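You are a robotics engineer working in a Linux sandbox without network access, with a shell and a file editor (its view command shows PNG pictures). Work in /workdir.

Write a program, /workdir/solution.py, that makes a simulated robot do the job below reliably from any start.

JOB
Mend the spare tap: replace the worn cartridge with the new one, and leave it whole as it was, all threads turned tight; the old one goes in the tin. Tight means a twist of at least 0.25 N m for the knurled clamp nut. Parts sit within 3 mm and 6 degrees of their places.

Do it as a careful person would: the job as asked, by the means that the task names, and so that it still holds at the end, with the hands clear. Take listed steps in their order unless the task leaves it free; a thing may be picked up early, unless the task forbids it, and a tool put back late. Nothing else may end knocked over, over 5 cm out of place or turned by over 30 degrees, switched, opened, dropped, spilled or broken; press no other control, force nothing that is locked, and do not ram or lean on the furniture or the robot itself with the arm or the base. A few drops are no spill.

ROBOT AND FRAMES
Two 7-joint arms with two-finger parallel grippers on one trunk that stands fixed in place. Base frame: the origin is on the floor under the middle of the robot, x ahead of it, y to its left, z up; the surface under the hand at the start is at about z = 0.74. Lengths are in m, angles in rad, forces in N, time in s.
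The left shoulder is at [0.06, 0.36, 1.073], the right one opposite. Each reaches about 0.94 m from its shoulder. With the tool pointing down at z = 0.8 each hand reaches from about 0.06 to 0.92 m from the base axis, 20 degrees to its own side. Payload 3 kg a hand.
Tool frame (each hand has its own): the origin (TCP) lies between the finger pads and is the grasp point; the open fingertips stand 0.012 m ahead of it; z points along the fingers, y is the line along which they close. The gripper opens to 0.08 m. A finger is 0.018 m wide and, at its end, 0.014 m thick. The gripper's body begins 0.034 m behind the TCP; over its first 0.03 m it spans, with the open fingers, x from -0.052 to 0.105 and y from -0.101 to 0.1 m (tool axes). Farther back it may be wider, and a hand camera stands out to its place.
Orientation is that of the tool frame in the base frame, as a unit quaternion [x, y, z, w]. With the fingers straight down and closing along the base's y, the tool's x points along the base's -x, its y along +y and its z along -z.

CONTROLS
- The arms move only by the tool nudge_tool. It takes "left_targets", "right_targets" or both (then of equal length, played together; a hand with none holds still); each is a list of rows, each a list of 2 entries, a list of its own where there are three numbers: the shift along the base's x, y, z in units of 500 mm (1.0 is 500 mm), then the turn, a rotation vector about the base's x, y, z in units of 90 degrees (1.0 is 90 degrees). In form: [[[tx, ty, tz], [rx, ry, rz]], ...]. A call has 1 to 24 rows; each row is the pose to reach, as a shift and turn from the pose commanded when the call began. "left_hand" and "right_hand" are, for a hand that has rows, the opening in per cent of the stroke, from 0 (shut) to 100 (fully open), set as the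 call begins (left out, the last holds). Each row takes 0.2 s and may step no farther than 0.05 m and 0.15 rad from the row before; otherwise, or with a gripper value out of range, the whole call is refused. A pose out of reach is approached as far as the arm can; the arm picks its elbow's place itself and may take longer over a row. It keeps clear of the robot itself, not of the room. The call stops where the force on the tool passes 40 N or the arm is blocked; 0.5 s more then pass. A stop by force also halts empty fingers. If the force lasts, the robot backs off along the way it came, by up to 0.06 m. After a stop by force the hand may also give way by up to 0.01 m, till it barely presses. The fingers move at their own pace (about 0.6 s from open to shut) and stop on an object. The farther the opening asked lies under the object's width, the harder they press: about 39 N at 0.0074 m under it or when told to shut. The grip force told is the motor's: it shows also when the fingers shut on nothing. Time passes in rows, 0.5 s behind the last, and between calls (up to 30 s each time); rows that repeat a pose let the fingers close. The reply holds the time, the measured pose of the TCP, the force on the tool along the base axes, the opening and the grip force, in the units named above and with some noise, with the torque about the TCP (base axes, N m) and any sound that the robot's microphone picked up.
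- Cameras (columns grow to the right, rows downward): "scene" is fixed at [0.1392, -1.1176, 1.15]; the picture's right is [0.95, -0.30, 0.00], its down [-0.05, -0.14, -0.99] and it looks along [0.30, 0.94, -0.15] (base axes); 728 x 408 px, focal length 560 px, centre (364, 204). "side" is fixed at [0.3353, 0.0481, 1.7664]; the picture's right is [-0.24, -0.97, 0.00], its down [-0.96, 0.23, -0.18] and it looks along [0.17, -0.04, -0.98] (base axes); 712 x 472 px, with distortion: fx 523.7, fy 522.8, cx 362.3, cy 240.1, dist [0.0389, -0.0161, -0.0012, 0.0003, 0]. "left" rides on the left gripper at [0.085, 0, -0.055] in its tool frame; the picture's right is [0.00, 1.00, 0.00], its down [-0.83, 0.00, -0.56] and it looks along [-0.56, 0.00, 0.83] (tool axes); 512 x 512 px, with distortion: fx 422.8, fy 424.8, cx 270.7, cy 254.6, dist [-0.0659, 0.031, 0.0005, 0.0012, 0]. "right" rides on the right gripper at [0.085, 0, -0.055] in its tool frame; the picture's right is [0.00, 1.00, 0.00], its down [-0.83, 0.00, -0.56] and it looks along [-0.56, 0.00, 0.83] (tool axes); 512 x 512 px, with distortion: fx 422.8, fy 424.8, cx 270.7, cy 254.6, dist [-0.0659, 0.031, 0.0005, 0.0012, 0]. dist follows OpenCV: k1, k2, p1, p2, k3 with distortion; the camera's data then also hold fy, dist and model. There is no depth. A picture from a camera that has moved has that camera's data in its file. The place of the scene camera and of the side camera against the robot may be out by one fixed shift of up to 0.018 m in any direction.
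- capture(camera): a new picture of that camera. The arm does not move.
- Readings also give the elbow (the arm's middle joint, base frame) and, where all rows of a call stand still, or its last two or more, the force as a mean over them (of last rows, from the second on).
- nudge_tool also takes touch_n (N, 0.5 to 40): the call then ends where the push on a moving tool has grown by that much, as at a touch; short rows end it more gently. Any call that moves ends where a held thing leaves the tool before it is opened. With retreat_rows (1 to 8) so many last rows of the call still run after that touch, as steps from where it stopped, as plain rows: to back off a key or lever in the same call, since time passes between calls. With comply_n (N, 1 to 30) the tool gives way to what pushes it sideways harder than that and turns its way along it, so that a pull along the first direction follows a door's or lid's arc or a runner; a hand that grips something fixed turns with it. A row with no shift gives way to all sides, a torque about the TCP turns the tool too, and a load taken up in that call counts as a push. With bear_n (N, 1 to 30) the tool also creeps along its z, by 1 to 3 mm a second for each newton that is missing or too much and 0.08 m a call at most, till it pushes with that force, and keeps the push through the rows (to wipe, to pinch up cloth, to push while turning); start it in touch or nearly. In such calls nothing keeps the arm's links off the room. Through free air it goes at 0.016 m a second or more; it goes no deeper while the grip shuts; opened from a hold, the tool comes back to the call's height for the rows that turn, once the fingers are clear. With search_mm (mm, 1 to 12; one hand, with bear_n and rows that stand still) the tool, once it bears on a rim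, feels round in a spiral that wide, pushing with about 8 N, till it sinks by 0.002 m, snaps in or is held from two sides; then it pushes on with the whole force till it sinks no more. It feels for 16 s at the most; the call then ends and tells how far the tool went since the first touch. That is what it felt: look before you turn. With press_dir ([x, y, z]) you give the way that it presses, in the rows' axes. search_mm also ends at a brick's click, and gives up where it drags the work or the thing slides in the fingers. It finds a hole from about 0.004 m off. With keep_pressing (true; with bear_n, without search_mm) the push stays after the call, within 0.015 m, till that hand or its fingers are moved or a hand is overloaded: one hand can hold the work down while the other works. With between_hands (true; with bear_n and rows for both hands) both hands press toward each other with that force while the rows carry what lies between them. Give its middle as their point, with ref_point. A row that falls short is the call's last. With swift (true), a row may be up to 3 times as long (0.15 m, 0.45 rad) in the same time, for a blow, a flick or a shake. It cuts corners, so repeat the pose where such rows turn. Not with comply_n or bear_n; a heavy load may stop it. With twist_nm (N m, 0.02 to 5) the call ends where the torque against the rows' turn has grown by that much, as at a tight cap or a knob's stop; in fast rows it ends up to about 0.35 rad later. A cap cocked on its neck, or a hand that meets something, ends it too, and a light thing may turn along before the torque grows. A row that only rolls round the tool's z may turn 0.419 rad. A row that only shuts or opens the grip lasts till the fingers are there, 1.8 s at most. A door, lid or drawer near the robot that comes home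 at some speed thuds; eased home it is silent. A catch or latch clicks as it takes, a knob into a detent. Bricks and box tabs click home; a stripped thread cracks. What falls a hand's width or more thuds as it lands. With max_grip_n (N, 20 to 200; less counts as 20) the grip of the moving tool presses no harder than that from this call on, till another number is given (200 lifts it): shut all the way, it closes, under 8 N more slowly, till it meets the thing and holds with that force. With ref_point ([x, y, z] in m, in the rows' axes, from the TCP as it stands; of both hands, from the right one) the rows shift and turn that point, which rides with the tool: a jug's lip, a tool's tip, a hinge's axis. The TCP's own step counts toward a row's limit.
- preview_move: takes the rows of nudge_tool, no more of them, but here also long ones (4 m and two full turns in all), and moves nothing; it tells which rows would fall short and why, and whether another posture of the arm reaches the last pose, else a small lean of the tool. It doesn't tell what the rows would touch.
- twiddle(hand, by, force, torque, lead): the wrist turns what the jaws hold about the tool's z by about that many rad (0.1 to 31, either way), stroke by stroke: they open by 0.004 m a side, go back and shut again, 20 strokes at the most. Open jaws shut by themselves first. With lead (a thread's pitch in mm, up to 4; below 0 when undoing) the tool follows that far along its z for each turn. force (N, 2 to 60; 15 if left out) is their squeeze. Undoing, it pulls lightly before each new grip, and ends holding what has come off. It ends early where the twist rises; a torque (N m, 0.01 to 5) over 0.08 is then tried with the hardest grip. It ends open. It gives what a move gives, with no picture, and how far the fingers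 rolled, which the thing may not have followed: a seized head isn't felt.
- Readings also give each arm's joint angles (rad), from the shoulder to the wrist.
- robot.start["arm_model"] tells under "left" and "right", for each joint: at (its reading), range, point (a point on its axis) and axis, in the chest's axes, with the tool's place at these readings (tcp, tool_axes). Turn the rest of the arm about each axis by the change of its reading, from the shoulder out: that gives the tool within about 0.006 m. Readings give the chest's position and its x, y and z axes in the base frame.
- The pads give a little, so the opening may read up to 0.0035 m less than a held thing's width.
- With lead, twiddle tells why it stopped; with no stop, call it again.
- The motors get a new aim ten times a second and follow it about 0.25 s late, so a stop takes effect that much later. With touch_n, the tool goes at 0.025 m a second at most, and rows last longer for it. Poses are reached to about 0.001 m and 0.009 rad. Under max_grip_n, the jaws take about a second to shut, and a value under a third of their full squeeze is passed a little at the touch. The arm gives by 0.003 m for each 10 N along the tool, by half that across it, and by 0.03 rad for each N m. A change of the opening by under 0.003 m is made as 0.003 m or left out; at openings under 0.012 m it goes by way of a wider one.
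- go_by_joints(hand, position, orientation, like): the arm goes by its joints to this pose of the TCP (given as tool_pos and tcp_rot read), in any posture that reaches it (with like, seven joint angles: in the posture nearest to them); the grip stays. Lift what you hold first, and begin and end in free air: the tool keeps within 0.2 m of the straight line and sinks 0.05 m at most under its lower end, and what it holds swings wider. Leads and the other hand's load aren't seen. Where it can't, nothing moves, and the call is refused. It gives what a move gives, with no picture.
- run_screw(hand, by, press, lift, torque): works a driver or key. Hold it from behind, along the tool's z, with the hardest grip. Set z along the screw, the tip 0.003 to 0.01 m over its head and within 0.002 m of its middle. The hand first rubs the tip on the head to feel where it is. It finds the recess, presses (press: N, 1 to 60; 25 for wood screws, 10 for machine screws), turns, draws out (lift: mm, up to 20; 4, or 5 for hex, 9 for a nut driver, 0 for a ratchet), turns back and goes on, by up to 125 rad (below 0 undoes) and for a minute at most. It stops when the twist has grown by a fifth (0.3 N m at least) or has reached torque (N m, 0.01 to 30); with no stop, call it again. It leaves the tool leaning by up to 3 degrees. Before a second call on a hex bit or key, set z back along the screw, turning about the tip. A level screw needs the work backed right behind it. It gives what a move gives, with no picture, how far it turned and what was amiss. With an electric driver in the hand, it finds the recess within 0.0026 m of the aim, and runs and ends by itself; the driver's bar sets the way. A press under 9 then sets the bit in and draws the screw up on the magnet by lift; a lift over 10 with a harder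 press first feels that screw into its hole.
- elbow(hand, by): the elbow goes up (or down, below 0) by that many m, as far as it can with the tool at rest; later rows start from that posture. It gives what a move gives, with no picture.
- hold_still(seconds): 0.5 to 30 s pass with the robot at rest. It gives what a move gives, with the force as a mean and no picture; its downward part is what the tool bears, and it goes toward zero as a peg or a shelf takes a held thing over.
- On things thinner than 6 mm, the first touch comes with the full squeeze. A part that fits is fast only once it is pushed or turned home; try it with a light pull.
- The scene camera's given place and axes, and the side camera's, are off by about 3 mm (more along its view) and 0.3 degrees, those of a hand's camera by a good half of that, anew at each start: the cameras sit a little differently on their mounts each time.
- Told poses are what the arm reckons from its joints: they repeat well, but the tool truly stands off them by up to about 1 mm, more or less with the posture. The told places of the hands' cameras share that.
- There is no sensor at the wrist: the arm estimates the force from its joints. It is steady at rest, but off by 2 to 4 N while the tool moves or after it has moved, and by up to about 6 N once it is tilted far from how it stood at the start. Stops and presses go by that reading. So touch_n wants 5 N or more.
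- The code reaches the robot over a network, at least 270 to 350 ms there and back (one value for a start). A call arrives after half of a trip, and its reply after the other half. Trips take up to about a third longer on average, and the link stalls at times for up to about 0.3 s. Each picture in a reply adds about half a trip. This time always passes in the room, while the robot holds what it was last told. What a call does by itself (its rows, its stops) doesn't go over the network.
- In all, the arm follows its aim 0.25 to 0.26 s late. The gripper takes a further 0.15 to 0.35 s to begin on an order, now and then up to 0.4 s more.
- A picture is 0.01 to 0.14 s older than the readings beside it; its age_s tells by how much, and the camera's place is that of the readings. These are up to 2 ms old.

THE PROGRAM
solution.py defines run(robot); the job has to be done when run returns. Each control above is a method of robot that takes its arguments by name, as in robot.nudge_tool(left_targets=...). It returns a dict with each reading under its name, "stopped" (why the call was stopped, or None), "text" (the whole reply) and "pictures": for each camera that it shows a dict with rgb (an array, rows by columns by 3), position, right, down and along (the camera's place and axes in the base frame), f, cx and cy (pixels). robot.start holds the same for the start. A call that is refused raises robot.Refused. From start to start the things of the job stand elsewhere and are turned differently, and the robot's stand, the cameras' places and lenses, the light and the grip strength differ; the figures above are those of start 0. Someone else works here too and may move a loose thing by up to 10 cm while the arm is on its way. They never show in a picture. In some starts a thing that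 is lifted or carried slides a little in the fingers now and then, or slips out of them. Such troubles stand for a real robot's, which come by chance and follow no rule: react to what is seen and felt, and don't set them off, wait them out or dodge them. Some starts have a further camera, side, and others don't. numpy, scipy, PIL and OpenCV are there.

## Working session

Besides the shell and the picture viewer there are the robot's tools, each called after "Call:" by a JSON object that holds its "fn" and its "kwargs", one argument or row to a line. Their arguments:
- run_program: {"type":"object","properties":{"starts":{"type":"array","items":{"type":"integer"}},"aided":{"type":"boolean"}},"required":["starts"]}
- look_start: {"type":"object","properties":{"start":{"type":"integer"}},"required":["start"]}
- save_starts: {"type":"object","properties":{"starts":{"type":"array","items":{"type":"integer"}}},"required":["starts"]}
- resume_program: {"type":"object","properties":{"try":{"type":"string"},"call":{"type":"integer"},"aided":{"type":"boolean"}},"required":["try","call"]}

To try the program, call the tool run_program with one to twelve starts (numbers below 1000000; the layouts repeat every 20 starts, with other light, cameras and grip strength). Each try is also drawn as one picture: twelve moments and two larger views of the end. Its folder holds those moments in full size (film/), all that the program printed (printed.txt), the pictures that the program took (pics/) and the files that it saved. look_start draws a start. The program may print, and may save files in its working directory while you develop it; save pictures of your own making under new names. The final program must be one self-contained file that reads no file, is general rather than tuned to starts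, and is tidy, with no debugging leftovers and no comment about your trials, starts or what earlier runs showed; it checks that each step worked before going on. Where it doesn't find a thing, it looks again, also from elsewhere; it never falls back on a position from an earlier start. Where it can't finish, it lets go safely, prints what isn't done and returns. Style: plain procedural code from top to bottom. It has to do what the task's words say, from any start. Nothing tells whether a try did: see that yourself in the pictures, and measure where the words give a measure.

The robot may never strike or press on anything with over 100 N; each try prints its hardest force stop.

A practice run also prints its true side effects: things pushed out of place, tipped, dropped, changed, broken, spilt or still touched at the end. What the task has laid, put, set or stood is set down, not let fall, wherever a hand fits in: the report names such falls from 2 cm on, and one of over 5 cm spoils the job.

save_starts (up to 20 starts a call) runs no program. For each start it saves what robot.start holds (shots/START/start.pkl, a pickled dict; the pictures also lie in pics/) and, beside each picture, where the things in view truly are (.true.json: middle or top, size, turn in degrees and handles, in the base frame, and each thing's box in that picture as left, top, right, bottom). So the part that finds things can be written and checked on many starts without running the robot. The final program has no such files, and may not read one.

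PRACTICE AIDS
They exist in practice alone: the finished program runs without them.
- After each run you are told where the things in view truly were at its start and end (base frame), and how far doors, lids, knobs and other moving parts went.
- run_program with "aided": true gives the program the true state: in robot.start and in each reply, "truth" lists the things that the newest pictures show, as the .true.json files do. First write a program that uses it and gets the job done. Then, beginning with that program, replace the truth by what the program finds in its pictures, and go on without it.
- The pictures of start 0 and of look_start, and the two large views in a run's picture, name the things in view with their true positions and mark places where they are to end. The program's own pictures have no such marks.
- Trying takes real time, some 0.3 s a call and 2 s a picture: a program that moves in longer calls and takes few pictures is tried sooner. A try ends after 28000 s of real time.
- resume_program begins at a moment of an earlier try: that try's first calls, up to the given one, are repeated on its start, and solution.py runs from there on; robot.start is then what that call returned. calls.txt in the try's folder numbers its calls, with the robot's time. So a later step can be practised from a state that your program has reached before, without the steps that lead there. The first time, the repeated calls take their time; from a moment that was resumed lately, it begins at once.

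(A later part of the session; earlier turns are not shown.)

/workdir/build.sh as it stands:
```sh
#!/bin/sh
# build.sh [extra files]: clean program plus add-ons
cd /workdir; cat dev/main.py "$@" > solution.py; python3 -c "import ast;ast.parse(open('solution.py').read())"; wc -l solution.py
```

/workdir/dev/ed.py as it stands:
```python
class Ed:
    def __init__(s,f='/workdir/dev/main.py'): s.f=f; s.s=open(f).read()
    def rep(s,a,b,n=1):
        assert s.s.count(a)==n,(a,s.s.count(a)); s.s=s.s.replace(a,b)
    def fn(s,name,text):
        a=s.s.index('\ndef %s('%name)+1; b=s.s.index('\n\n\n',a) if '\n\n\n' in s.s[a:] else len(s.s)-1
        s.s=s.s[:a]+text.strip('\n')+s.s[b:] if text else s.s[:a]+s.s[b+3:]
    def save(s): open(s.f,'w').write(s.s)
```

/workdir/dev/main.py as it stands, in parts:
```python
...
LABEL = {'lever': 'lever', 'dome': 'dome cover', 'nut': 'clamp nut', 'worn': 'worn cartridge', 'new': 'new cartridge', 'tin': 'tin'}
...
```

Call:
{"fn": "run_program", "kwargs": {
  "starts": [100,101,102,103,104,105,106,107,108,109]
}}

```text
start 100: the program ran to its end; ended at 821 s after 437 calls; force stops 0; side effects: none; picture: runs/037_start100/film.png
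truly, at the start (base frame, m): new cartridge middle [0.429, -0.037, 0.776], turned -151.0 degrees; dome cover middle [0.533, -0.05, 0.842], turned -90.0 degrees; spare tap lever middle [0.5, -0.05, 0.876], turned -90.0 degrees; scrap tray top [0.642, 0.069, 0.744], turned -91.0 degrees; filter housing middle [0.623, 0.24, 0.798], turned -90.0 degrees; filter housing middle [0.623, 0.33, 0.798], turned -90.0 degrees; swivel spout middle [0.48, 0.232, 0.825], turned -90.0 degrees; filter housing middle [0.623, 0.42, 0.798], turned -90.0 degrees; spout holder middle [0.498, 0.232, 0.751], turned -90.0 degrees; tin middle [0.642, 0.069, 0.753], turned -91.0 degrees; leaflet middle [0.817, 0.46, 0.873], turned -90.0 degrees; carbon cartridge middle [0.623, 0.537, 0.795], turned -90.0 degrees; leaflet middle [0.851, -0.04, 0.873], turned -89.0 degrees; filter base middle [0.503, 0.46, 0.763], turned -90.0 degrees; centring ring middle [0.383, 0.244, 0.746], turned -90.0 degrees; centring ring middle [0.383, 0.322, 0.746], turned -90.0 degrees
truly, at the end (base frame, m): new cartridge middle [0.533, -0.05, 0.841], turned -151.0 degrees; dome cover middle [0.533, -0.05, 0.842], turned -90.0 degrees; spare tap lever middle [0.5, -0.05, 0.876], turned -90.0 degrees; worn cartridge middle [0.64, 0.069, 0.78], turned -109.0 degrees; scrap tray top [0.642, 0.069, 0.744], turned -91.0 degrees; swivel spout middle [0.48, 0.232, 0.825], turned -90.0 degrees; centring ring middle [0.383, 0.4, 0.746], turned -90.0 degrees; centring ring middle [0.383, 0.322, 0.746], turned -90.0 degrees; housing seal middle [0.383, 0.501, 0.743], turned -90.0 degrees; filter base middle [0.503, 0.46, 0.763], turned -90.0 degrees; centring ring middle [0.383, 0.244, 0.746], turned -90.0 degrees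; filter housing middle [0.623, 0.42, 0.798], turned -90.0 degrees; housing seal middle [0.383, 0.588, 0.743], turned -90.0 degrees; filter housing middle [0.623, 0.33, 0.798], turned -90.0 degrees; spout holder middle [0.498, 0.232, 0.751], turned -90.0 degrees; filter housing middle [0.623, 0.24, 0.798], turned -90.0 degrees
truly, parts that move: brown pizza box left lid wing turns from 90 (shut) to 0 (open) degrees: 0 at the start, 0 to 0 on the way, 0 at the end; brown pizza box left back ear turns from 90 (shut) to 0 (open) degrees: 0 at the start, 0 to 0 on the way, 0 at the end; brown pizza box lid flap turns from 90 (shut) to 0 (open) degrees: 0 at the start, 0 to 0 on the way, 0 at the end; brown pizza box lid turns from 90 (shut) to 0 (open) degrees: 0 at the start, 0 to 0 on the way, 0 at the end; brown pizza box right lid wing turns from 90 (shut) to 0 (open) degrees: 0 at the start, 0 to 0 on the way, 0 at the end
The tap is mended, and the worn cartridge is in the tin.

start 101: the program ran to its end; ended at 824 s after 473 calls; force stops 0; side effects: none; picture: runs/037_start101/film.png
truly, at the start (base frame, m): new cartridge middle [0.664, 0.03, 0.776], turned 111.0 degrees; dome cover middle [0.583, -0.05, 0.842], turned -90.0 degrees; spare tap lever middle [0.55, -0.05, 0.876], turned -90.0 degrees; scrap tray top [0.514, 0.106, 0.744], turned -175.0 degrees; swivel spout middle [0.531, 0.232, 0.825], turned -90.0 degrees; filter housing middle [0.673, 0.33, 0.798], turned -90.0 degrees; filter housing middle [0.673, 0.24, 0.798], turned -90.0 degrees; filter housing middle [0.673, 0.42, 0.798], turned -90.0 degrees; spout holder middle [0.548, 0.232, 0.751], turned -90.0 degrees; centring ring middle [0.433, 0.322, 0.746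], turned -90.0 degrees; filter base middle [0.553, 0.46, 0.763], turned -90.0 degrees; centring ring middle [0.433, 0.244, 0.746], turned -90.0 degrees; centring ring middle [0.433, 0.4, 0.746], turned -90.0 degrees; carbon cartridge middle [0.673, 0.537, 0.795], turned -90.0 degrees; tin middle [0.514, 0.106, 0.753], turned -175.0 degrees; brown pizza box lid flap middle [0.735, -0.381, 0.741], turned to 0.0 degrees (shut 90.0, open 0.0)
truly, at the end (base frame, m): new cartridge middle [0.583, -0.05, 0.841], turned 111.0 degrees; dome cover middle [0.583, -0.05, 0.842], turned -90.0 degrees; spare tap lever middle [0.55, -0.05, 0.876], turned -90.0 degrees; worn cartridge middle [0.515, 0.106, 0.78], turned -80.0 degrees; scrap tray top [0.514, 0.106, 0.744], turned -175.0 degrees; centring ring middle [0.433, 0.4, 0.746], turned -90.0 degrees; centring ring middle [0.433, 0.322, 0.746], turned -90.0 degrees; swivel spout middle [0.531, 0.232, 0.825], turned -90.0 degrees; housing seal middle [0.433, 0.501, 0.743], turned -90.0 degrees; centring ring middle [0.433, 0.244, 0.746], turned -90.0 degrees; filter base middle [0.553, 0.46, 0.763], turned -90.0 degrees; housing seal middle [0.433, 0.588, 0.743], turned -90.0 degrees; filter housing middle [0.673, 0.42, 0.798], turned -90.0 degrees; spout holder middle [0.548, 0.232, 0.751], turned -90.0 degrees; filter housing middle [0.673, 0.33, 0.798], turned -90.0 degrees; brown pizza box left lid wing middle [0.628, -0.49, 0.741], turned to 0.0 degrees (shut 90.0, open 0.0)
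truly, parts that move: brown pizza box lid flap turns from 90 (shut) to 0 (open) degrees: 0 at the start, 0 to 0 on the way, 0 at the end; brown pizza box left lid wing turns from 90 (shut) to 0 (open) degrees: 0 at the start, 0 to 0 on the way, 0 at the end; brown pizza box lid turns from 90 (shut) to 0 (open) degrees: 0 at the start, 0 to 0 on the way, 0 at the end
The tap is mended, and the worn cartridge is in the tin.

start 102: the program ran to its end; ended at 789 s after 470 calls; force stops 0; side effects: none; picture: runs/037_start102/film.png
truly, at the start (base frame, m): new cartridge middle [0.535, 0.18, 0.776], turned 178.0 degrees; dome cover middle [0.483, 0.05, 0.842], turned -90.0 degrees; spare tap lever middle [0.45, 0.05, 0.876], turned -90.0 degrees; scrap tray top [0.548, -0.085, 0.744], turned -90.0 degrees; swivel spout middle [0.431, 0.332, 0.825], turned -90.0 degrees; filter housing middle [0.573, 0.34, 0.798], turned -90.0 degrees; spout holder middle [0.448, 0.332, 0.751], turned -90.0 degrees; filter housing middle [0.573, 0.43, 0.798], turned -90.0 degrees; tin middle [0.548, -0.085, 0.753], turned -90.0 degrees; leaflet middle [0.792, 0.109, 0.873], turned -87.0 degrees; brown pizza box lid flap middle [0.635, -0.281, 0.741], turned to 0.0 degrees (shut 90.0, open 0.0); filter housing middle [0.573, 0.52, 0.798], turned -90.0 degrees; centring ring middle [0.333, 0.422, 0.746], turned -90.0 degrees
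truly, at the end (base frame, m): new cartridge middle [0.483, 0.05, 0.841], turned 178.0 degrees; dome cover middle [0.483, 0.05, 0.842], turned -90.0 degrees; spare tap lever middle [0.45, 0.05, 0.876], turned -90.0 degrees; worn cartridge middle [0.547, -0.086, 0.78], turned -92.0 degrees; scrap tray top [0.548, -0.085, 0.744], turned -90.0 degrees; swivel spout middle [0.431, 0.332, 0.825], turned -90.0 degrees; centring ring middle [0.333, 0.422, 0.746], turned -90.0 degrees; filter housing middle [0.573, 0.43, 0.798], turned -90.0 degrees; centring ring middle [0.333, 0.5, 0.746], turned -90.0 degrees; filter housing middle [0.573, 0.34, 0.798], turned -90.0 degrees; spout holder middle [0.448, 0.332, 0.751], turned -90.0 degrees; filter base middle [0.453, 0.56, 0.763], turned -90.0 degrees; brown pizza box left lid wing middle [0.528, -0.39, 0.741], turned to 0.0 degrees (shut 90.0, open 0.0); brown pizza box left back ear middle [0.519, -0.51, 0.741], turned to 0.0 degrees (shut 90.0, open 0.0); housing seal middle [0.333, 0.601, 0.743], turned -90.0 degrees; carbon cartridge middle [0.573, 0.637, 0.795], turned -90.0 degrees
truly, parts that move: brown pizza box lid flap turns from 90 (shut) to 0 (open) degrees: 0 at the start, 0 to 0 on the way, 0 at the end; brown pizza box left lid wing turns from 90 (shut) to 0 (open) degrees: 0 at the start, 0 to 0 on the way, 0 at the end; brown pizza box left back ear turns from 90 (shut) to 0 (open) degrees: 0 at the start, 0 to 0 on the way, 0 at the end; brown pizza box lid turns from 90 (shut) to 0 (open) degrees: 0 at the start, 0 to 0 on the way, 0 at the end; brown pizza box left side turns from 90 (shut) to 0 (open) degrees: 0 at the start, 0 to 0 on the way, 0 at the end; brown pizza box back wall turns from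 90 (shut) to 0 (open) degrees: -0 at the start, -0 to -0 on the way, -0 at the end; brown pizza box right lid wing turns from 90 (shut) to 0 (open) degrees: 0 at the start, 0 to 0 on the way, 0 at the end
The tap is mended, and the worn cartridge is in the tin.

start 103: the program ran to its end; ended at 767 s after 431 calls; force stops 0; side effects: none; picture: runs/037_start103/film.png
truly, at the start (base frame, m): new cartridge middle [0.541, 0.124, 0.776], turned 71.0 degrees; dome cover middle [0.483, 0.0, 0.842], turned -90.0 degrees; spare tap lever middle [0.45, 0.0, 0.876], turned -90.0 degrees; scrap tray top [0.548, -0.135, 0.744], turned -90.0 degrees; swivel spout middle [0.43, 0.282, 0.825], turned -90.0 degrees; filter housing middle [0.573, 0.29, 0.798], turned -90.0 degrees; filter housing middle [0.573, 0.38, 0.798], turned -90.0 degrees; brown pizza box lid flap middle [0.635, -0.331, 0.741], turned to 0.0 degrees (shut 90.0, open 0.0); tin middle [0.548, -0.135, 0.753], turned -90.0 degrees; spout holder middle [0.448, 0.282, 0.751], turned -90.0 degrees; brown pizza box left lid wing middle [0.529, -0.44, 0.741], turned to 0.0 degrees (shut 90.0, open 0.0); filter housing middle [0.573, 0.47, 0.798], turned -90.0 degrees; brown pizza box lid middle [0.635, -0.443, 0.741], turned to 0.0 degrees (shut 90.0, open 0.0); centring ring middle [0.333, 0.294, 0.746], turned -90.0 degrees; brown pizza box right lid wing middle [0.742, -0.44, 0.741], turned to 0.0 degrees (shut 90.0, open 0.0); brown pizza box left back ear middle [0.519, -0.56, 0.741], turned to 0.0 degrees (shut 90.0, open 0.0)
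truly, at the end (base frame, m): new cartridge middle [0.483, 0.0, 0.841], turned 70.0 degrees; knurled clamp nut middle [0.483, 0.0, 0.839], turned -137.0 degrees; dome cover middle [0.483, 0.0, 0.842], turned -90.0 degrees; spare tap lever middle [0.45, 0.0, 0.876], turned -90.0 degrees; worn cartridge middle [0.546, -0.135, 0.78], turned 161.0 degrees; scrap tray top [0.548, -0.135, 0.744], turned -90.0 degrees; swivel spout middle [0.43, 0.282, 0.825], turned -90.0 degrees; filter housing middle [0.573, 0.38, 0.798], turned -90.0 degrees; centring ring middle [0.333, 0.294, 0.746], turned -90.0 degrees; filter housing middle [0.573, 0.47, 0.798], turned -90.0 degrees; filter base middle [0.453, 0.51, 0.763], turned -90.0 degrees; filter housing middle [0.573, 0.29, 0.798], turned -90.0 degrees; spout holder middle [0.448, 0.282, 0.751], turned -90.0 degrees; brown pizza box left lid wing middle [0.529, -0.44, 0.741], turned to 0.0 degrees (shut 90.0, open 0.0); brown pizza box left back ear middle [0.519, -0.56, 0.741], turned to 0.0 degrees (shut 90.0, open 0.0); brown pizza box lid middle [0.635, -0.443, 0.741], turned to 0.0 degrees (shut 90.0, open 0.0)
truly, parts that move: brown pizza box lid flap turns from 90 (shut) to 0 (open) degrees: 0 at the start, 0 to 0 on the way, 0 at the end; brown pizza box left lid wing turns from 90 (shut) to 0 (open) degrees: 0 at the start, 0 to 0 on the way, 0 at the end; brown pizza box lid turns from 90 (shut) to 0 (open) degrees: 0 at the start, 0 to 0 on the way, 0 at the end; brown pizza box right lid wing turns from 90 (shut) to 0 (open) degrees: 0 at the start, 0 to 0 on the way, 0 at the end; brown pizza box left back ear turns from 90 (shut) to 0 (open) degrees: 0 at the start, 0 to 0 on the way, 0 at the end
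The tap is mended, and the worn cartridge is in the tin.

start 104: the program ran to its end; ended at 718 s after 372 calls; force stops 0; side effects: none; picture: runs/037_start104/film.png
truly, at the start (base frame, m): new cartridge middle [0.489, -0.05, 0.776], turned -16.0 degrees; dome cover middle [0.533, 0.05, 0.842], turned -90.0 degrees; spare tap lever middle [0.5, 0.05, 0.876], turned -90.0 degrees; scrap tray top [0.598, -0.085, 0.744], turned -90.0 degrees; swivel spout middle [0.48, 0.332, 0.825], turned -90.0 degrees; filter housing middle [0.623, 0.34, 0.798], turned -90.0 degrees; brown pizza box lid flap middle [0.685, -0.281, 0.741], turned to 0.0 degrees (shut 90.0, open 0.0); filter housing middle [0.623, 0.43, 0.798], turned -90.0 degrees; spout holder middle [0.498, 0.332, 0.751], turned -90.0 degrees; tin middle [0.598, -0.085, 0.753], turned -90.0 degrees
truly, at the end (base frame, m): new cartridge middle [0.533, 0.05, 0.841], turned -17.0 degrees; dome cover middle [0.533, 0.05, 0.842], turned -89.0 degrees; spare tap lever middle [0.5, 0.049, 0.876], turned -88.0 degrees; worn cartridge middle [0.599, -0.085, 0.78], turned -96.0 degrees; scrap tray top [0.598, -0.085, 0.744], turned -90.0 degrees; swivel spout middle [0.48, 0.332, 0.825], turned -90.0 degrees; centring ring middle [0.383, 0.422, 0.746], turned -90.0 degrees; centring ring middle [0.383, 0.344, 0.746], turned -90.0 degrees; centring ring middle [0.383, 0.5, 0.746], turned -90.0 degrees; spout holder middle [0.498, 0.332, 0.751], turned -90.0 degrees; filter housing middle [0.623, 0.43, 0.798], turned -90.0 degrees; filter housing middle [0.623, 0.34, 0.798], turned -90.0 degrees; filter base middle [0.503, 0.56, 0.763], turned -90.0 degrees; housing seal middle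 [0.383, 0.601, 0.743], turned -90.0 degrees; filter housing middle [0.623, 0.52, 0.798], turned -90.0 degrees; brown pizza box left lid wing middle [0.578, -0.39, 0.741], turned to 0.0 degrees (shut 90.0, open 0.0)
truly, parts that move: brown pizza box lid flap turns from 90 (shut) to 0 (open) degrees: 0 at the start, 0 to 0 on the way, 0 at the end; brown pizza box left lid wing turns from 90 (shut) to 0 (open) degrees: 0 at the start, 0 to 0 on the way, 0 at the end; brown pizza box left back ear turns from 90 (shut) to 0 (open) degrees: 0 at the start, 0 to 0 on the way, 0 at the end; brown pizza box lid turns from 90 (shut) to 0 (open) degrees: 0 at the start, 0 to 0 on the way, 0 at the end; brown pizza box right lid wing turns from 90 (shut) to 0 (open) degrees: 0 at the start, 0 to 0 on the way, 0 at the end; brown pizza box back wall turns from 90 (shut) to 0 (open) degrees: -0 at the start, -0 to -0 on the way, -0 at the end
The tap is mended, and the worn cartridge is in the tin.

start 105: the program ran to its end; ended at 947 s after 562 calls; force stops 0; side effects: none; picture: runs/037_start105/film.png
truly, at the start (base frame, m): new cartridge middle [0.347, -0.05, 0.776], turned 147.0 degrees; dome cover middle [0.533, 0.0, 0.842], turned -90.0 degrees; spare tap lever middle [0.5, 0.0, 0.876], turned -90.0 degrees; scrap tray top [0.534, 0.119, 0.744], turned -168.0 degrees; swivel spout middle [0.481, 0.282, 0.825], turned -90.0 degrees; filter housing middle [0.623, 0.29, 0.798], turned -90.0 degrees; filter housing middle [0.623, 0.38, 0.798], turned -90.0 degrees; filter housing middle [0.623, 0.47, 0.798], turned -90.0 degrees; spout holder middle [0.498, 0.282, 0.751], turned -90.0 degrees; tin middle [0.534, 0.119, 0.753],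 turned -168.0 degrees; centring ring middle [0.383, 0.294, 0.746], turned -90.0 degrees; centring ring middle [0.383, 0.372, 0.746], turned -90.0 degrees; brown pizza box lid flap middle [0.685, -0.331, 0.741], turned to 0.0 degrees (shut 90.0, open 0.0); filter base middle [0.503, 0.51, 0.763], turned -90.0 degrees; leaflet middle [0.817, 0.51, 0.873], turned -90.0 degrees; brown pizza box left lid wing middle [0.578, -0.44, 0.741], turned to 0.0 degrees (shut 90.0, open 0.0)
truly, at the end (base frame, m): new cartridge middle [0.533, 0.0, 0.841], turned 148.0 degrees; dome cover middle [0.533, 0.0, 0.842], turned -90.0 degrees; spare tap lever middle [0.5, 0.0, 0.876], turned -90.0 degrees; worn cartridge middle [0.536, 0.119, 0.78], turned -75.0 degrees; scrap tray top [0.534, 0.119, 0.744], turned -168.0 degrees; swivel spout middle [0.481, 0.282, 0.825], turned -90.0 degrees; centring ring middle [0.383, 0.372, 0.746], turned -90.0 degrees; centring ring middle [0.383, 0.45, 0.746], turned -90.0 degrees; centring ring middle [0.383, 0.294, 0.746], turned -90.0 degrees; housing seal middle [0.383, 0.551, 0.743], turned -90.0 degrees; filter base middle [0.503, 0.51, 0.763], turned -90.0 degrees; filter housing middle [0.623, 0.38, 0.798], turned -90.0 degrees; spout holder middle [0.498, 0.282, 0.751], turned -90.0 degrees; filter housing middle [0.623, 0.47, 0.798], turned -90.0 degrees; filter housing middle [0.623, 0.29, 0.798], turned -90.0 degrees; brown pizza box left lid wing middle [0.578, -0.44, 0.741], turned to 0.0 degrees (shut 90.0, open 0.0)
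truly, parts that move: brown pizza box lid flap turns from 90 (shut) to 0 (open) degrees: 0 at the start, 0 to 0 on the way, 0 at the end; brown pizza box left lid wing turns from 90 (shut) to 0 (open) degrees: 0 at the start, 0 to 0 on the way, 0 at the end; brown pizza box lid turns from 90 (shut) to 0 (open) degrees: 0 at the start, 0 to 0 on the way, 0 at the end; brown pizza box left back ear turns from 90 (shut) to 0 (open) degrees: 0 at the start, 0 to 0 on the way, 0 at the end; brown pizza box right lid wing turns from 90 (shut) to 0 (open) degrees: 0 at the start, 0 to 0 on the way, 0 at the end
The tap is mended, and the worn cartridge is in the tin.

start 106: the program ran to its end; ended at 1069 s after 652 calls; force stops 0; side effects: none; picture: runs/037_start106/film.png
truly, at the start (base frame, m): new cartridge middle [0.631, -0.012, 0.776], turned -133.0 degrees; dome cover middle [0.533, -0.1, 0.842], turned -90.0 degrees; spare tap lever middle [0.5, -0.1, 0.876], turned -90.0 degrees; scrap tray top [0.598, -0.235, 0.744], turned -90.0 degrees; swivel spout middle [0.48, 0.182, 0.825], turned -90.0 degrees; filter housing middle [0.623, 0.19, 0.798], turned -90.0 degrees; filter housing middle [0.623, 0.28, 0.798], turned -90.0 degrees; spout holder middle [0.498, 0.182, 0.751], turned -90.0 degrees; tin middle [0.598, -0.235, 0.753], turned -90.0 degrees; centring ring middle [0.383, 0.194, 0.746], turned -90.0 degrees; filter housing middle [0.623, 0.37, 0.798], turned -90.0 degrees; centring ring middle [0.383, 0.272, 0.746], turned -90.0 degrees; brown pizza box lid flap middle [0.685, -0.431, 0.741], turned to 0.0 degrees (shut 90.0, open 0.0); brown pizza box left lid wing middle [0.579, -0.54, 0.741], turned to 0.0 degrees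 (shut 90.0, open 0.0)
truly, at the end (base frame, m): new cartridge middle [0.533, -0.1, 0.841], turned -132.0 degrees; dome cover middle [0.533, -0.1, 0.842], turned -90.0 degrees; spare tap lever middle [0.5, -0.099, 0.876], turned -91.0 degrees; worn cartridge middle [0.596, -0.232, 0.78], turned 151.0 degrees; scrap tray top [0.598, -0.235, 0.744], turned -90.0 degrees; centring ring middle [0.383, 0.35, 0.746], turned -90.0 degrees; housing seal middle [0.383, 0.451, 0.743], turned -90.0 degrees; filter base middle [0.503, 0.41, 0.763], turned -90.0 degrees; centring ring middle [0.383, 0.272, 0.746], turned -90.0 degrees; swivel spout middle [0.48, 0.182, 0.825], turned -90.0 degrees; housing seal middle [0.383, 0.538, 0.743], turned -90.0 degrees; filter housing middle [0.623, 0.37, 0.798], turned -90.0 degrees; centring ring middle [0.383, 0.194, 0.746], turned -90.0 degrees; filter housing middle [0.623, 0.28, 0.798], turned -90.0 degrees; carbon cartridge middle [0.623, 0.487, 0.795], turned -90.0 degrees; housing seal middle [0.383, 0.625, 0.743], turned -90.0 degrees
truly, parts that move: brown pizza box lid flap turns from 90 (shut) to 0 (open) degrees: 0 at the start, 0 to 0 on the way, 0 at the end; brown pizza box left lid wing turns from 90 (shut) to 0 (open) degrees: 0 at the start, 0 to 0 on the way, 0 at the end; brown pizza box right lid wing turns from 90 (shut) to 0 (open) degrees: 0 at the start, 0 to 0 on the way, 0 at the end; brown pizza box lid turns from 90 (shut) to 0 (open) degrees: 0 at the start, 0 to 0 on the way, 0 at the end
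The tap is mended, and the worn cartridge is in the tin.

start 107: the program ran to its end; ended at 715 s after 390 calls; force stops 0; side effects: none; picture: runs/037_start107/film.png
truly, at the start (base frame, m): new cartridge middle [0.608, 0.23, 0.776], turned -172.0 degrees; dome cover middle [0.533, 0.05, 0.842], turned -90.0 degrees; spare tap lever middle [0.5, 0.05, 0.876], turned -90.0 degrees; scrap tray top [0.598, -0.085, 0.744], turned -90.0 degrees; swivel spout middle [0.48, 0.332, 0.825], turned -90.0 degrees; filter housing middle [0.623, 0.34, 0.798], turned -90.0 degrees; filter housing middle [0.623, 0.43, 0.798], turned -90.0 degrees; spout holder middle [0.498, 0.332, 0.751], turned -90.0 degrees; centring ring middle [0.383, 0.344, 0.746], turned -90.0 degrees; brown pizza box lid flap middle [0.685, -0.281, 0.741], turned to 0.0 degrees (shut 90.0, open 0.0); centring ring middle [0.383, 0.422, 0.746], turned -90.0 degrees; tin middle [0.598, -0.085, 0.753], turned -90.0 degrees; filter housing middle [0.623, 0.52, 0.798], turned -90.0 degrees; brown pizza box left lid wing middle [0.578, -0.39, 0.741], turned to 0.0 degrees (shut 90.0, open 0.0); brown pizza box lid middle [0.685, -0.393, 0.741], turned to 0.0 degrees (shut 90.0, open 0.0); centring ring middle [0.383, 0.5, 0.746], turned -90.0 degrees
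truly, at the end (base frame, m): new cartridge middle [0.533, 0.05, 0.841], turned -172.0 degrees; dome cover middle [0.533, 0.05, 0.842], turned -90.0 degrees; spare tap lever middle [0.5, 0.05, 0.876], turned -89.0 degrees; worn cartridge middle [0.598, -0.086, 0.78], turned -98.0 degrees; scrap tray top [0.598, -0.085, 0.744], turned -90.0 degrees; swivel spout middle [0.48, 0.332, 0.825], turned -90.0 degrees; centring ring middle [0.383, 0.422, 0.746], turned -90.0 degrees; centring ring middle [0.383, 0.344, 0.746], turned -90.0 degrees; centring ring middle [0.383, 0.5, 0.746], turned -90.0 degrees; spout holder middle [0.498, 0.332, 0.751], turned -90.0 degrees; filter housing middle [0.623, 0.43, 0.798], turned -90.0 degrees; filter housing middle [0.623, 0.34, 0.798], turned -90.0 degrees; filter base middle [0.503, 0.56, 0.763], turned -90.0 degrees; filter housing middle [0.623, 0.52, 0.798], turned -90.0 degrees; brown pizza box left lid wing middle [0.578, -0.39, 0.741], turned to 0.0 degrees (shut 90.0, open 0.0); brown pizza box left back ear middle [0.569, -0.51, 0.741], turned to 0.0 degrees (shut 90.0, open 0.0)
truly, parts that move: brown pizza box lid flap turns from 90 (shut) to 0 (open) degrees: 0 at the start, 0 to 0 on the way, 0 at the end; brown pizza box left lid wing turns from 90 (shut) to 0 (open) degrees: 0 at the start, 0 to 0 on the way, 0 at the end; brown pizza box lid turns from 90 (shut) to 0 (open) degrees: 0 at the start, 0 to 0 on the way, 0 at the end; brown pizza box right lid wing turns from 90 (shut) to 0 (open) degrees: 0 at the start, 0 to 0 on the way, 0 at the end; brown pizza box left back ear turns from 90 (shut) to 0 (open) degrees: 0 at the start, 0 to 0 on the way, 0 at the end; brown pizza box back wall turns from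 90 (shut) to 0 (open) degrees: -0 at the start, -0 to -0 on the way, -0 at the end
The tap is mended, and the worn cartridge is in the tin.

start 108: the program ran to its end; ended at 847 s after 503 calls; force stops 0; side effects: none; picture: runs/037_start108/film.png
truly, at the start (base frame, m): new cartridge middle [0.564, 0.115, 0.776], turned -42.0 degrees; dome cover middle [0.483, 0.05, 0.842], turned -90.0 degrees; spare tap lever middle [0.45, 0.05, 0.876], turned -90.0 degrees; scrap tray top [0.429, 0.219, 0.744], turned -115.0 degrees; filter housing middle [0.573, 0.43, 0.798], turned -90.0 degrees; swivel spout middle [0.431, 0.332, 0.825], turned -90.0 degrees; filter housing middle [0.573, 0.34, 0.798], turned -90.0 degrees; filter housing middle [0.573, 0.52, 0.798], turned -90.0 degrees; spout holder middle [0.448, 0.332, 0.751], turned -90.0 degrees; filter base middle [0.453, 0.56, 0.763], turned -90.0 degrees; carbon cartridge middle [0.573, 0.637, 0.795], turned -90.0 degrees; leaflet middle [0.767, 0.56, 0.873], turned -90.0 degrees; centring ring middle [0.333, 0.422, 0.746], turned -90.0 degrees; centring ring middle [0.333, 0.344, 0.746], turned -90.0 degrees; tin middle [0.429, 0.219, 0.753], turned -115.0 degrees; leaflet middle [0.793, 0.11, 0.873], turned -81.0 degrees
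truly, at the end (base frame, m): new cartridge middle [0.483, 0.05, 0.841], turned -43.0 degrees; dome cover middle [0.483, 0.05, 0.842], turned -89.0 degrees; spare tap lever middle [0.45, 0.05, 0.876], turned -90.0 degrees; worn cartridge middle [0.428, 0.218, 0.78], turned -126.0 degrees; scrap tray top [0.429, 0.219, 0.744], turned -115.0 degrees; swivel spout middle [0.431, 0.332, 0.825], turned -90.0 degrees; centring ring middle [0.333, 0.422, 0.746], turned -90.0 degrees; centring ring middle [0.333, 0.344, 0.746], turned -90.0 degrees; filter housing middle [0.573, 0.43, 0.798], turned -90.0 degrees; centring ring middle [0.333, 0.5, 0.746], turned -90.0 degrees; filter housing middle [0.573, 0.34, 0.798], turned -90.0 degrees; spout holder middle [0.448, 0.332, 0.751], turned -90.0 degrees; filter housing middle [0.573, 0.52, 0.798], turned -90.0 degrees; filter base middle [0.453, 0.56, 0.763], turned -90.0 degrees; brown pizza box left lid wing middle [0.528, -0.39, 0.741], turned to 0.0 degrees (shut 90.0, open 0.0); tin middle [0.429, 0.219, 0.753], turned -115.0 degrees
truly, parts that move: brown pizza box lid flap turns from 90 (shut) to 0 (open) degrees: 0 at the start, 0 to 0 on the way, 0 at the end; brown pizza box left lid wing turns from 90 (shut) to 0 (open) degrees: 0 at the start, 0 to 0 on the way, 0 at the end; brown pizza box left back ear turns from 90 (shut) to 0 (open) degrees: 0 at the start, 0 to 0 on the way, 0 at the end; brown pizza box lid turns from 90 (shut) to 0 (open) degrees: 0 at the start, 0 to 0 on the way, 0 at the end; brown pizza box left side turns from 90 (shut) to 0 (open) degrees: 0 at the start, 0 to 0 on the way, 0 at the end; brown pizza box back wall turns from 90 (shut) to 0 (open) degrees: -0 at the start, -0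 to -0 on the way, -0 at the end; brown pizza box right lid wing turns from 90 (shut) to 0 (open) degrees: 0 at the start, 0 to 0 on the way, 0 at the end
The tap is mended, and the worn cartridge is in the tin.

start 109: the program ran to its end; ended at 750 s after 417 calls; force stops 0; side effects: none; picture: runs/037_start109/film.png
truly, at the start (base frame, m): new cartridge middle [0.508, 0.205, 0.776], turned 115.0 degrees; dome cover middle [0.483, 0.05, 0.842], turned -90.0 degrees; spare tap lever middle [0.45, 0.05, 0.876], turned -90.0 degrees; scrap tray top [0.548, -0.085, 0.744], turned -90.0 degrees; filter housing middle [0.573, 0.34, 0.798], turned -90.0 degrees; swivel spout middle [0.431, 0.332, 0.825], turned -90.0 degrees; filter housing middle [0.573, 0.43, 0.798], turned -90.0 degrees; leaflet middle [0.776, 0.058, 0.873], turned -97.0 degrees; filter housing middle [0.573, 0.52, 0.798], turned -90.0 degrees; spout holder middle [0.448, 0.332, 0.751], turned -90.0 degrees; tin middle [0.548, -0.085, 0.753], turned -90.0 degrees; brown pizza box lid flap middle [0.635, -0.281, 0.741], turned to 0.0 degrees (shut 90.0, open 0.0); leaflet middle [0.767, 0.56, 0.873], turned -90.0 degrees; brown pizza box left lid wing middle [0.528, -0.39, 0.741], turned to 0.0 degrees (shut 90.0, open 0.0)
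truly, at the end (base frame, m): new cartridge middle [0.483, 0.05, 0.841], turned 115.0 degrees; dome cover middle [0.483, 0.05, 0.842], turned -90.0 degrees; spare tap lever middle [0.45, 0.05, 0.876], turned -90.0 degrees; worn cartridge middle [0.549, -0.086, 0.78], turned -91.0 degrees; scrap tray top [0.548, -0.085, 0.744], turned -90.0 degrees; swivel spout middle [0.431, 0.332, 0.825], turned -90.0 degrees; centring ring middle [0.333, 0.422, 0.746], turned -90.0 degrees; centring ring middle [0.333, 0.344, 0.746], turned -90.0 degrees; filter housing middle [0.573, 0.43, 0.798], turned -90.0 degrees; centring ring middle [0.333, 0.5, 0.746], turned -90.0 degrees; filter housing middle [0.573, 0.34, 0.798], turned -90.0 degrees; spout holder middle [0.448, 0.332, 0.751], turned -90.0 degrees; filter housing middle [0.573, 0.52, 0.798], turned -90.0 degrees; filter base middle [0.453, 0.56, 0.763], turned -90.0 degrees; brown pizza box left lid wing middle [0.528, -0.39, 0.741], turned to 0.0 degrees (shut 90.0, open 0.0); brown pizza box left back ear middle [0.519, -0.51, 0.741], turned to 0.0 degrees (shut 90.0, open 0.0)
truly, parts that move: brown pizza box lid flap turns from 90 (shut) to 0 (open) degrees: 0 at the start, 0 to 0 on the way, 0 at the end; brown pizza box left lid wing turns from 90 (shut) to 0 (open) degrees: 0 at the start, 0 to 0 on the way, 0 at the end; brown pizza box left back ear turns from 90 (shut) to 0 (open) degrees: 0 at the start, 0 to 0 on the way, 0 at the end; brown pizza box lid turns from 90 (shut) to 0 (open) degrees: 0 at the start, 0 to 0 on the way, 0 at the end; brown pizza box left side turns from 90 (shut) to 0 (open) degrees: 0 at the start, 0 to 0 on the way, 0 at the end; brown pizza box back wall turns from 90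 (shut) to 0 (open) degrees: -0 at the start, -0 to -0 on the way, -0 at the end; brown pizza box right lid wing turns from 90 (shut) to 0 (open) degrees: 0 at the start, 0 to 0 on the way, 0 at the end
The tap is mended, and the worn cartridge is in the tin.
```

View /workdir/runs/037_start106/film.png

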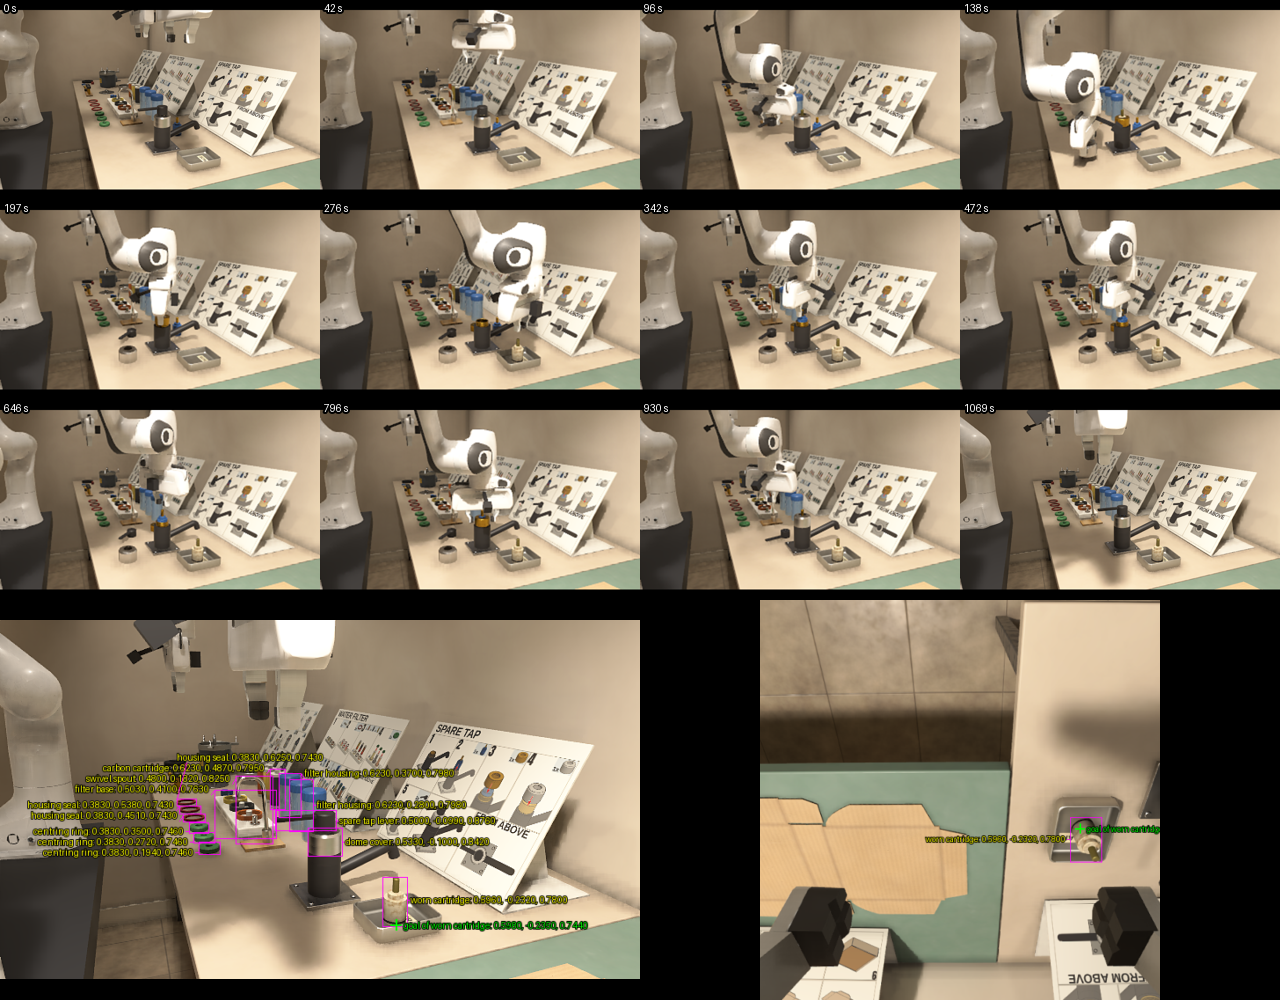

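```bash
cd /workdir
cp solution.py dev/solution_037.py; head -3 runs/037_start106/calls.txt; grep -ilE 'thud|left the tool' runs/037_start*/calls.txt; ls runs/037_start106
```

```text
1 1.9 s nudge_tool
2 2.3 s capture
3 4.5 s nudge_tool
calls.txt
film
film.png
pics
printed.txt
solution.py
```

```bash
cd /workdir; cat > /tmp/e1.py <<'EOF'
import sys; sys.path.insert(0, 'dev')
from ed import Ed
e = Ed()
e.rep('''lift the hands clear and find it."""
''', '''lift the hands clear and find it."""
    print(f'The {LABEL[name]} slipped from the fingers.')
''')
e.save()
EOF
python3 /tmp/e1.py; ./build.sh dev/dbg.py
```

```text
1573 solution.py
```

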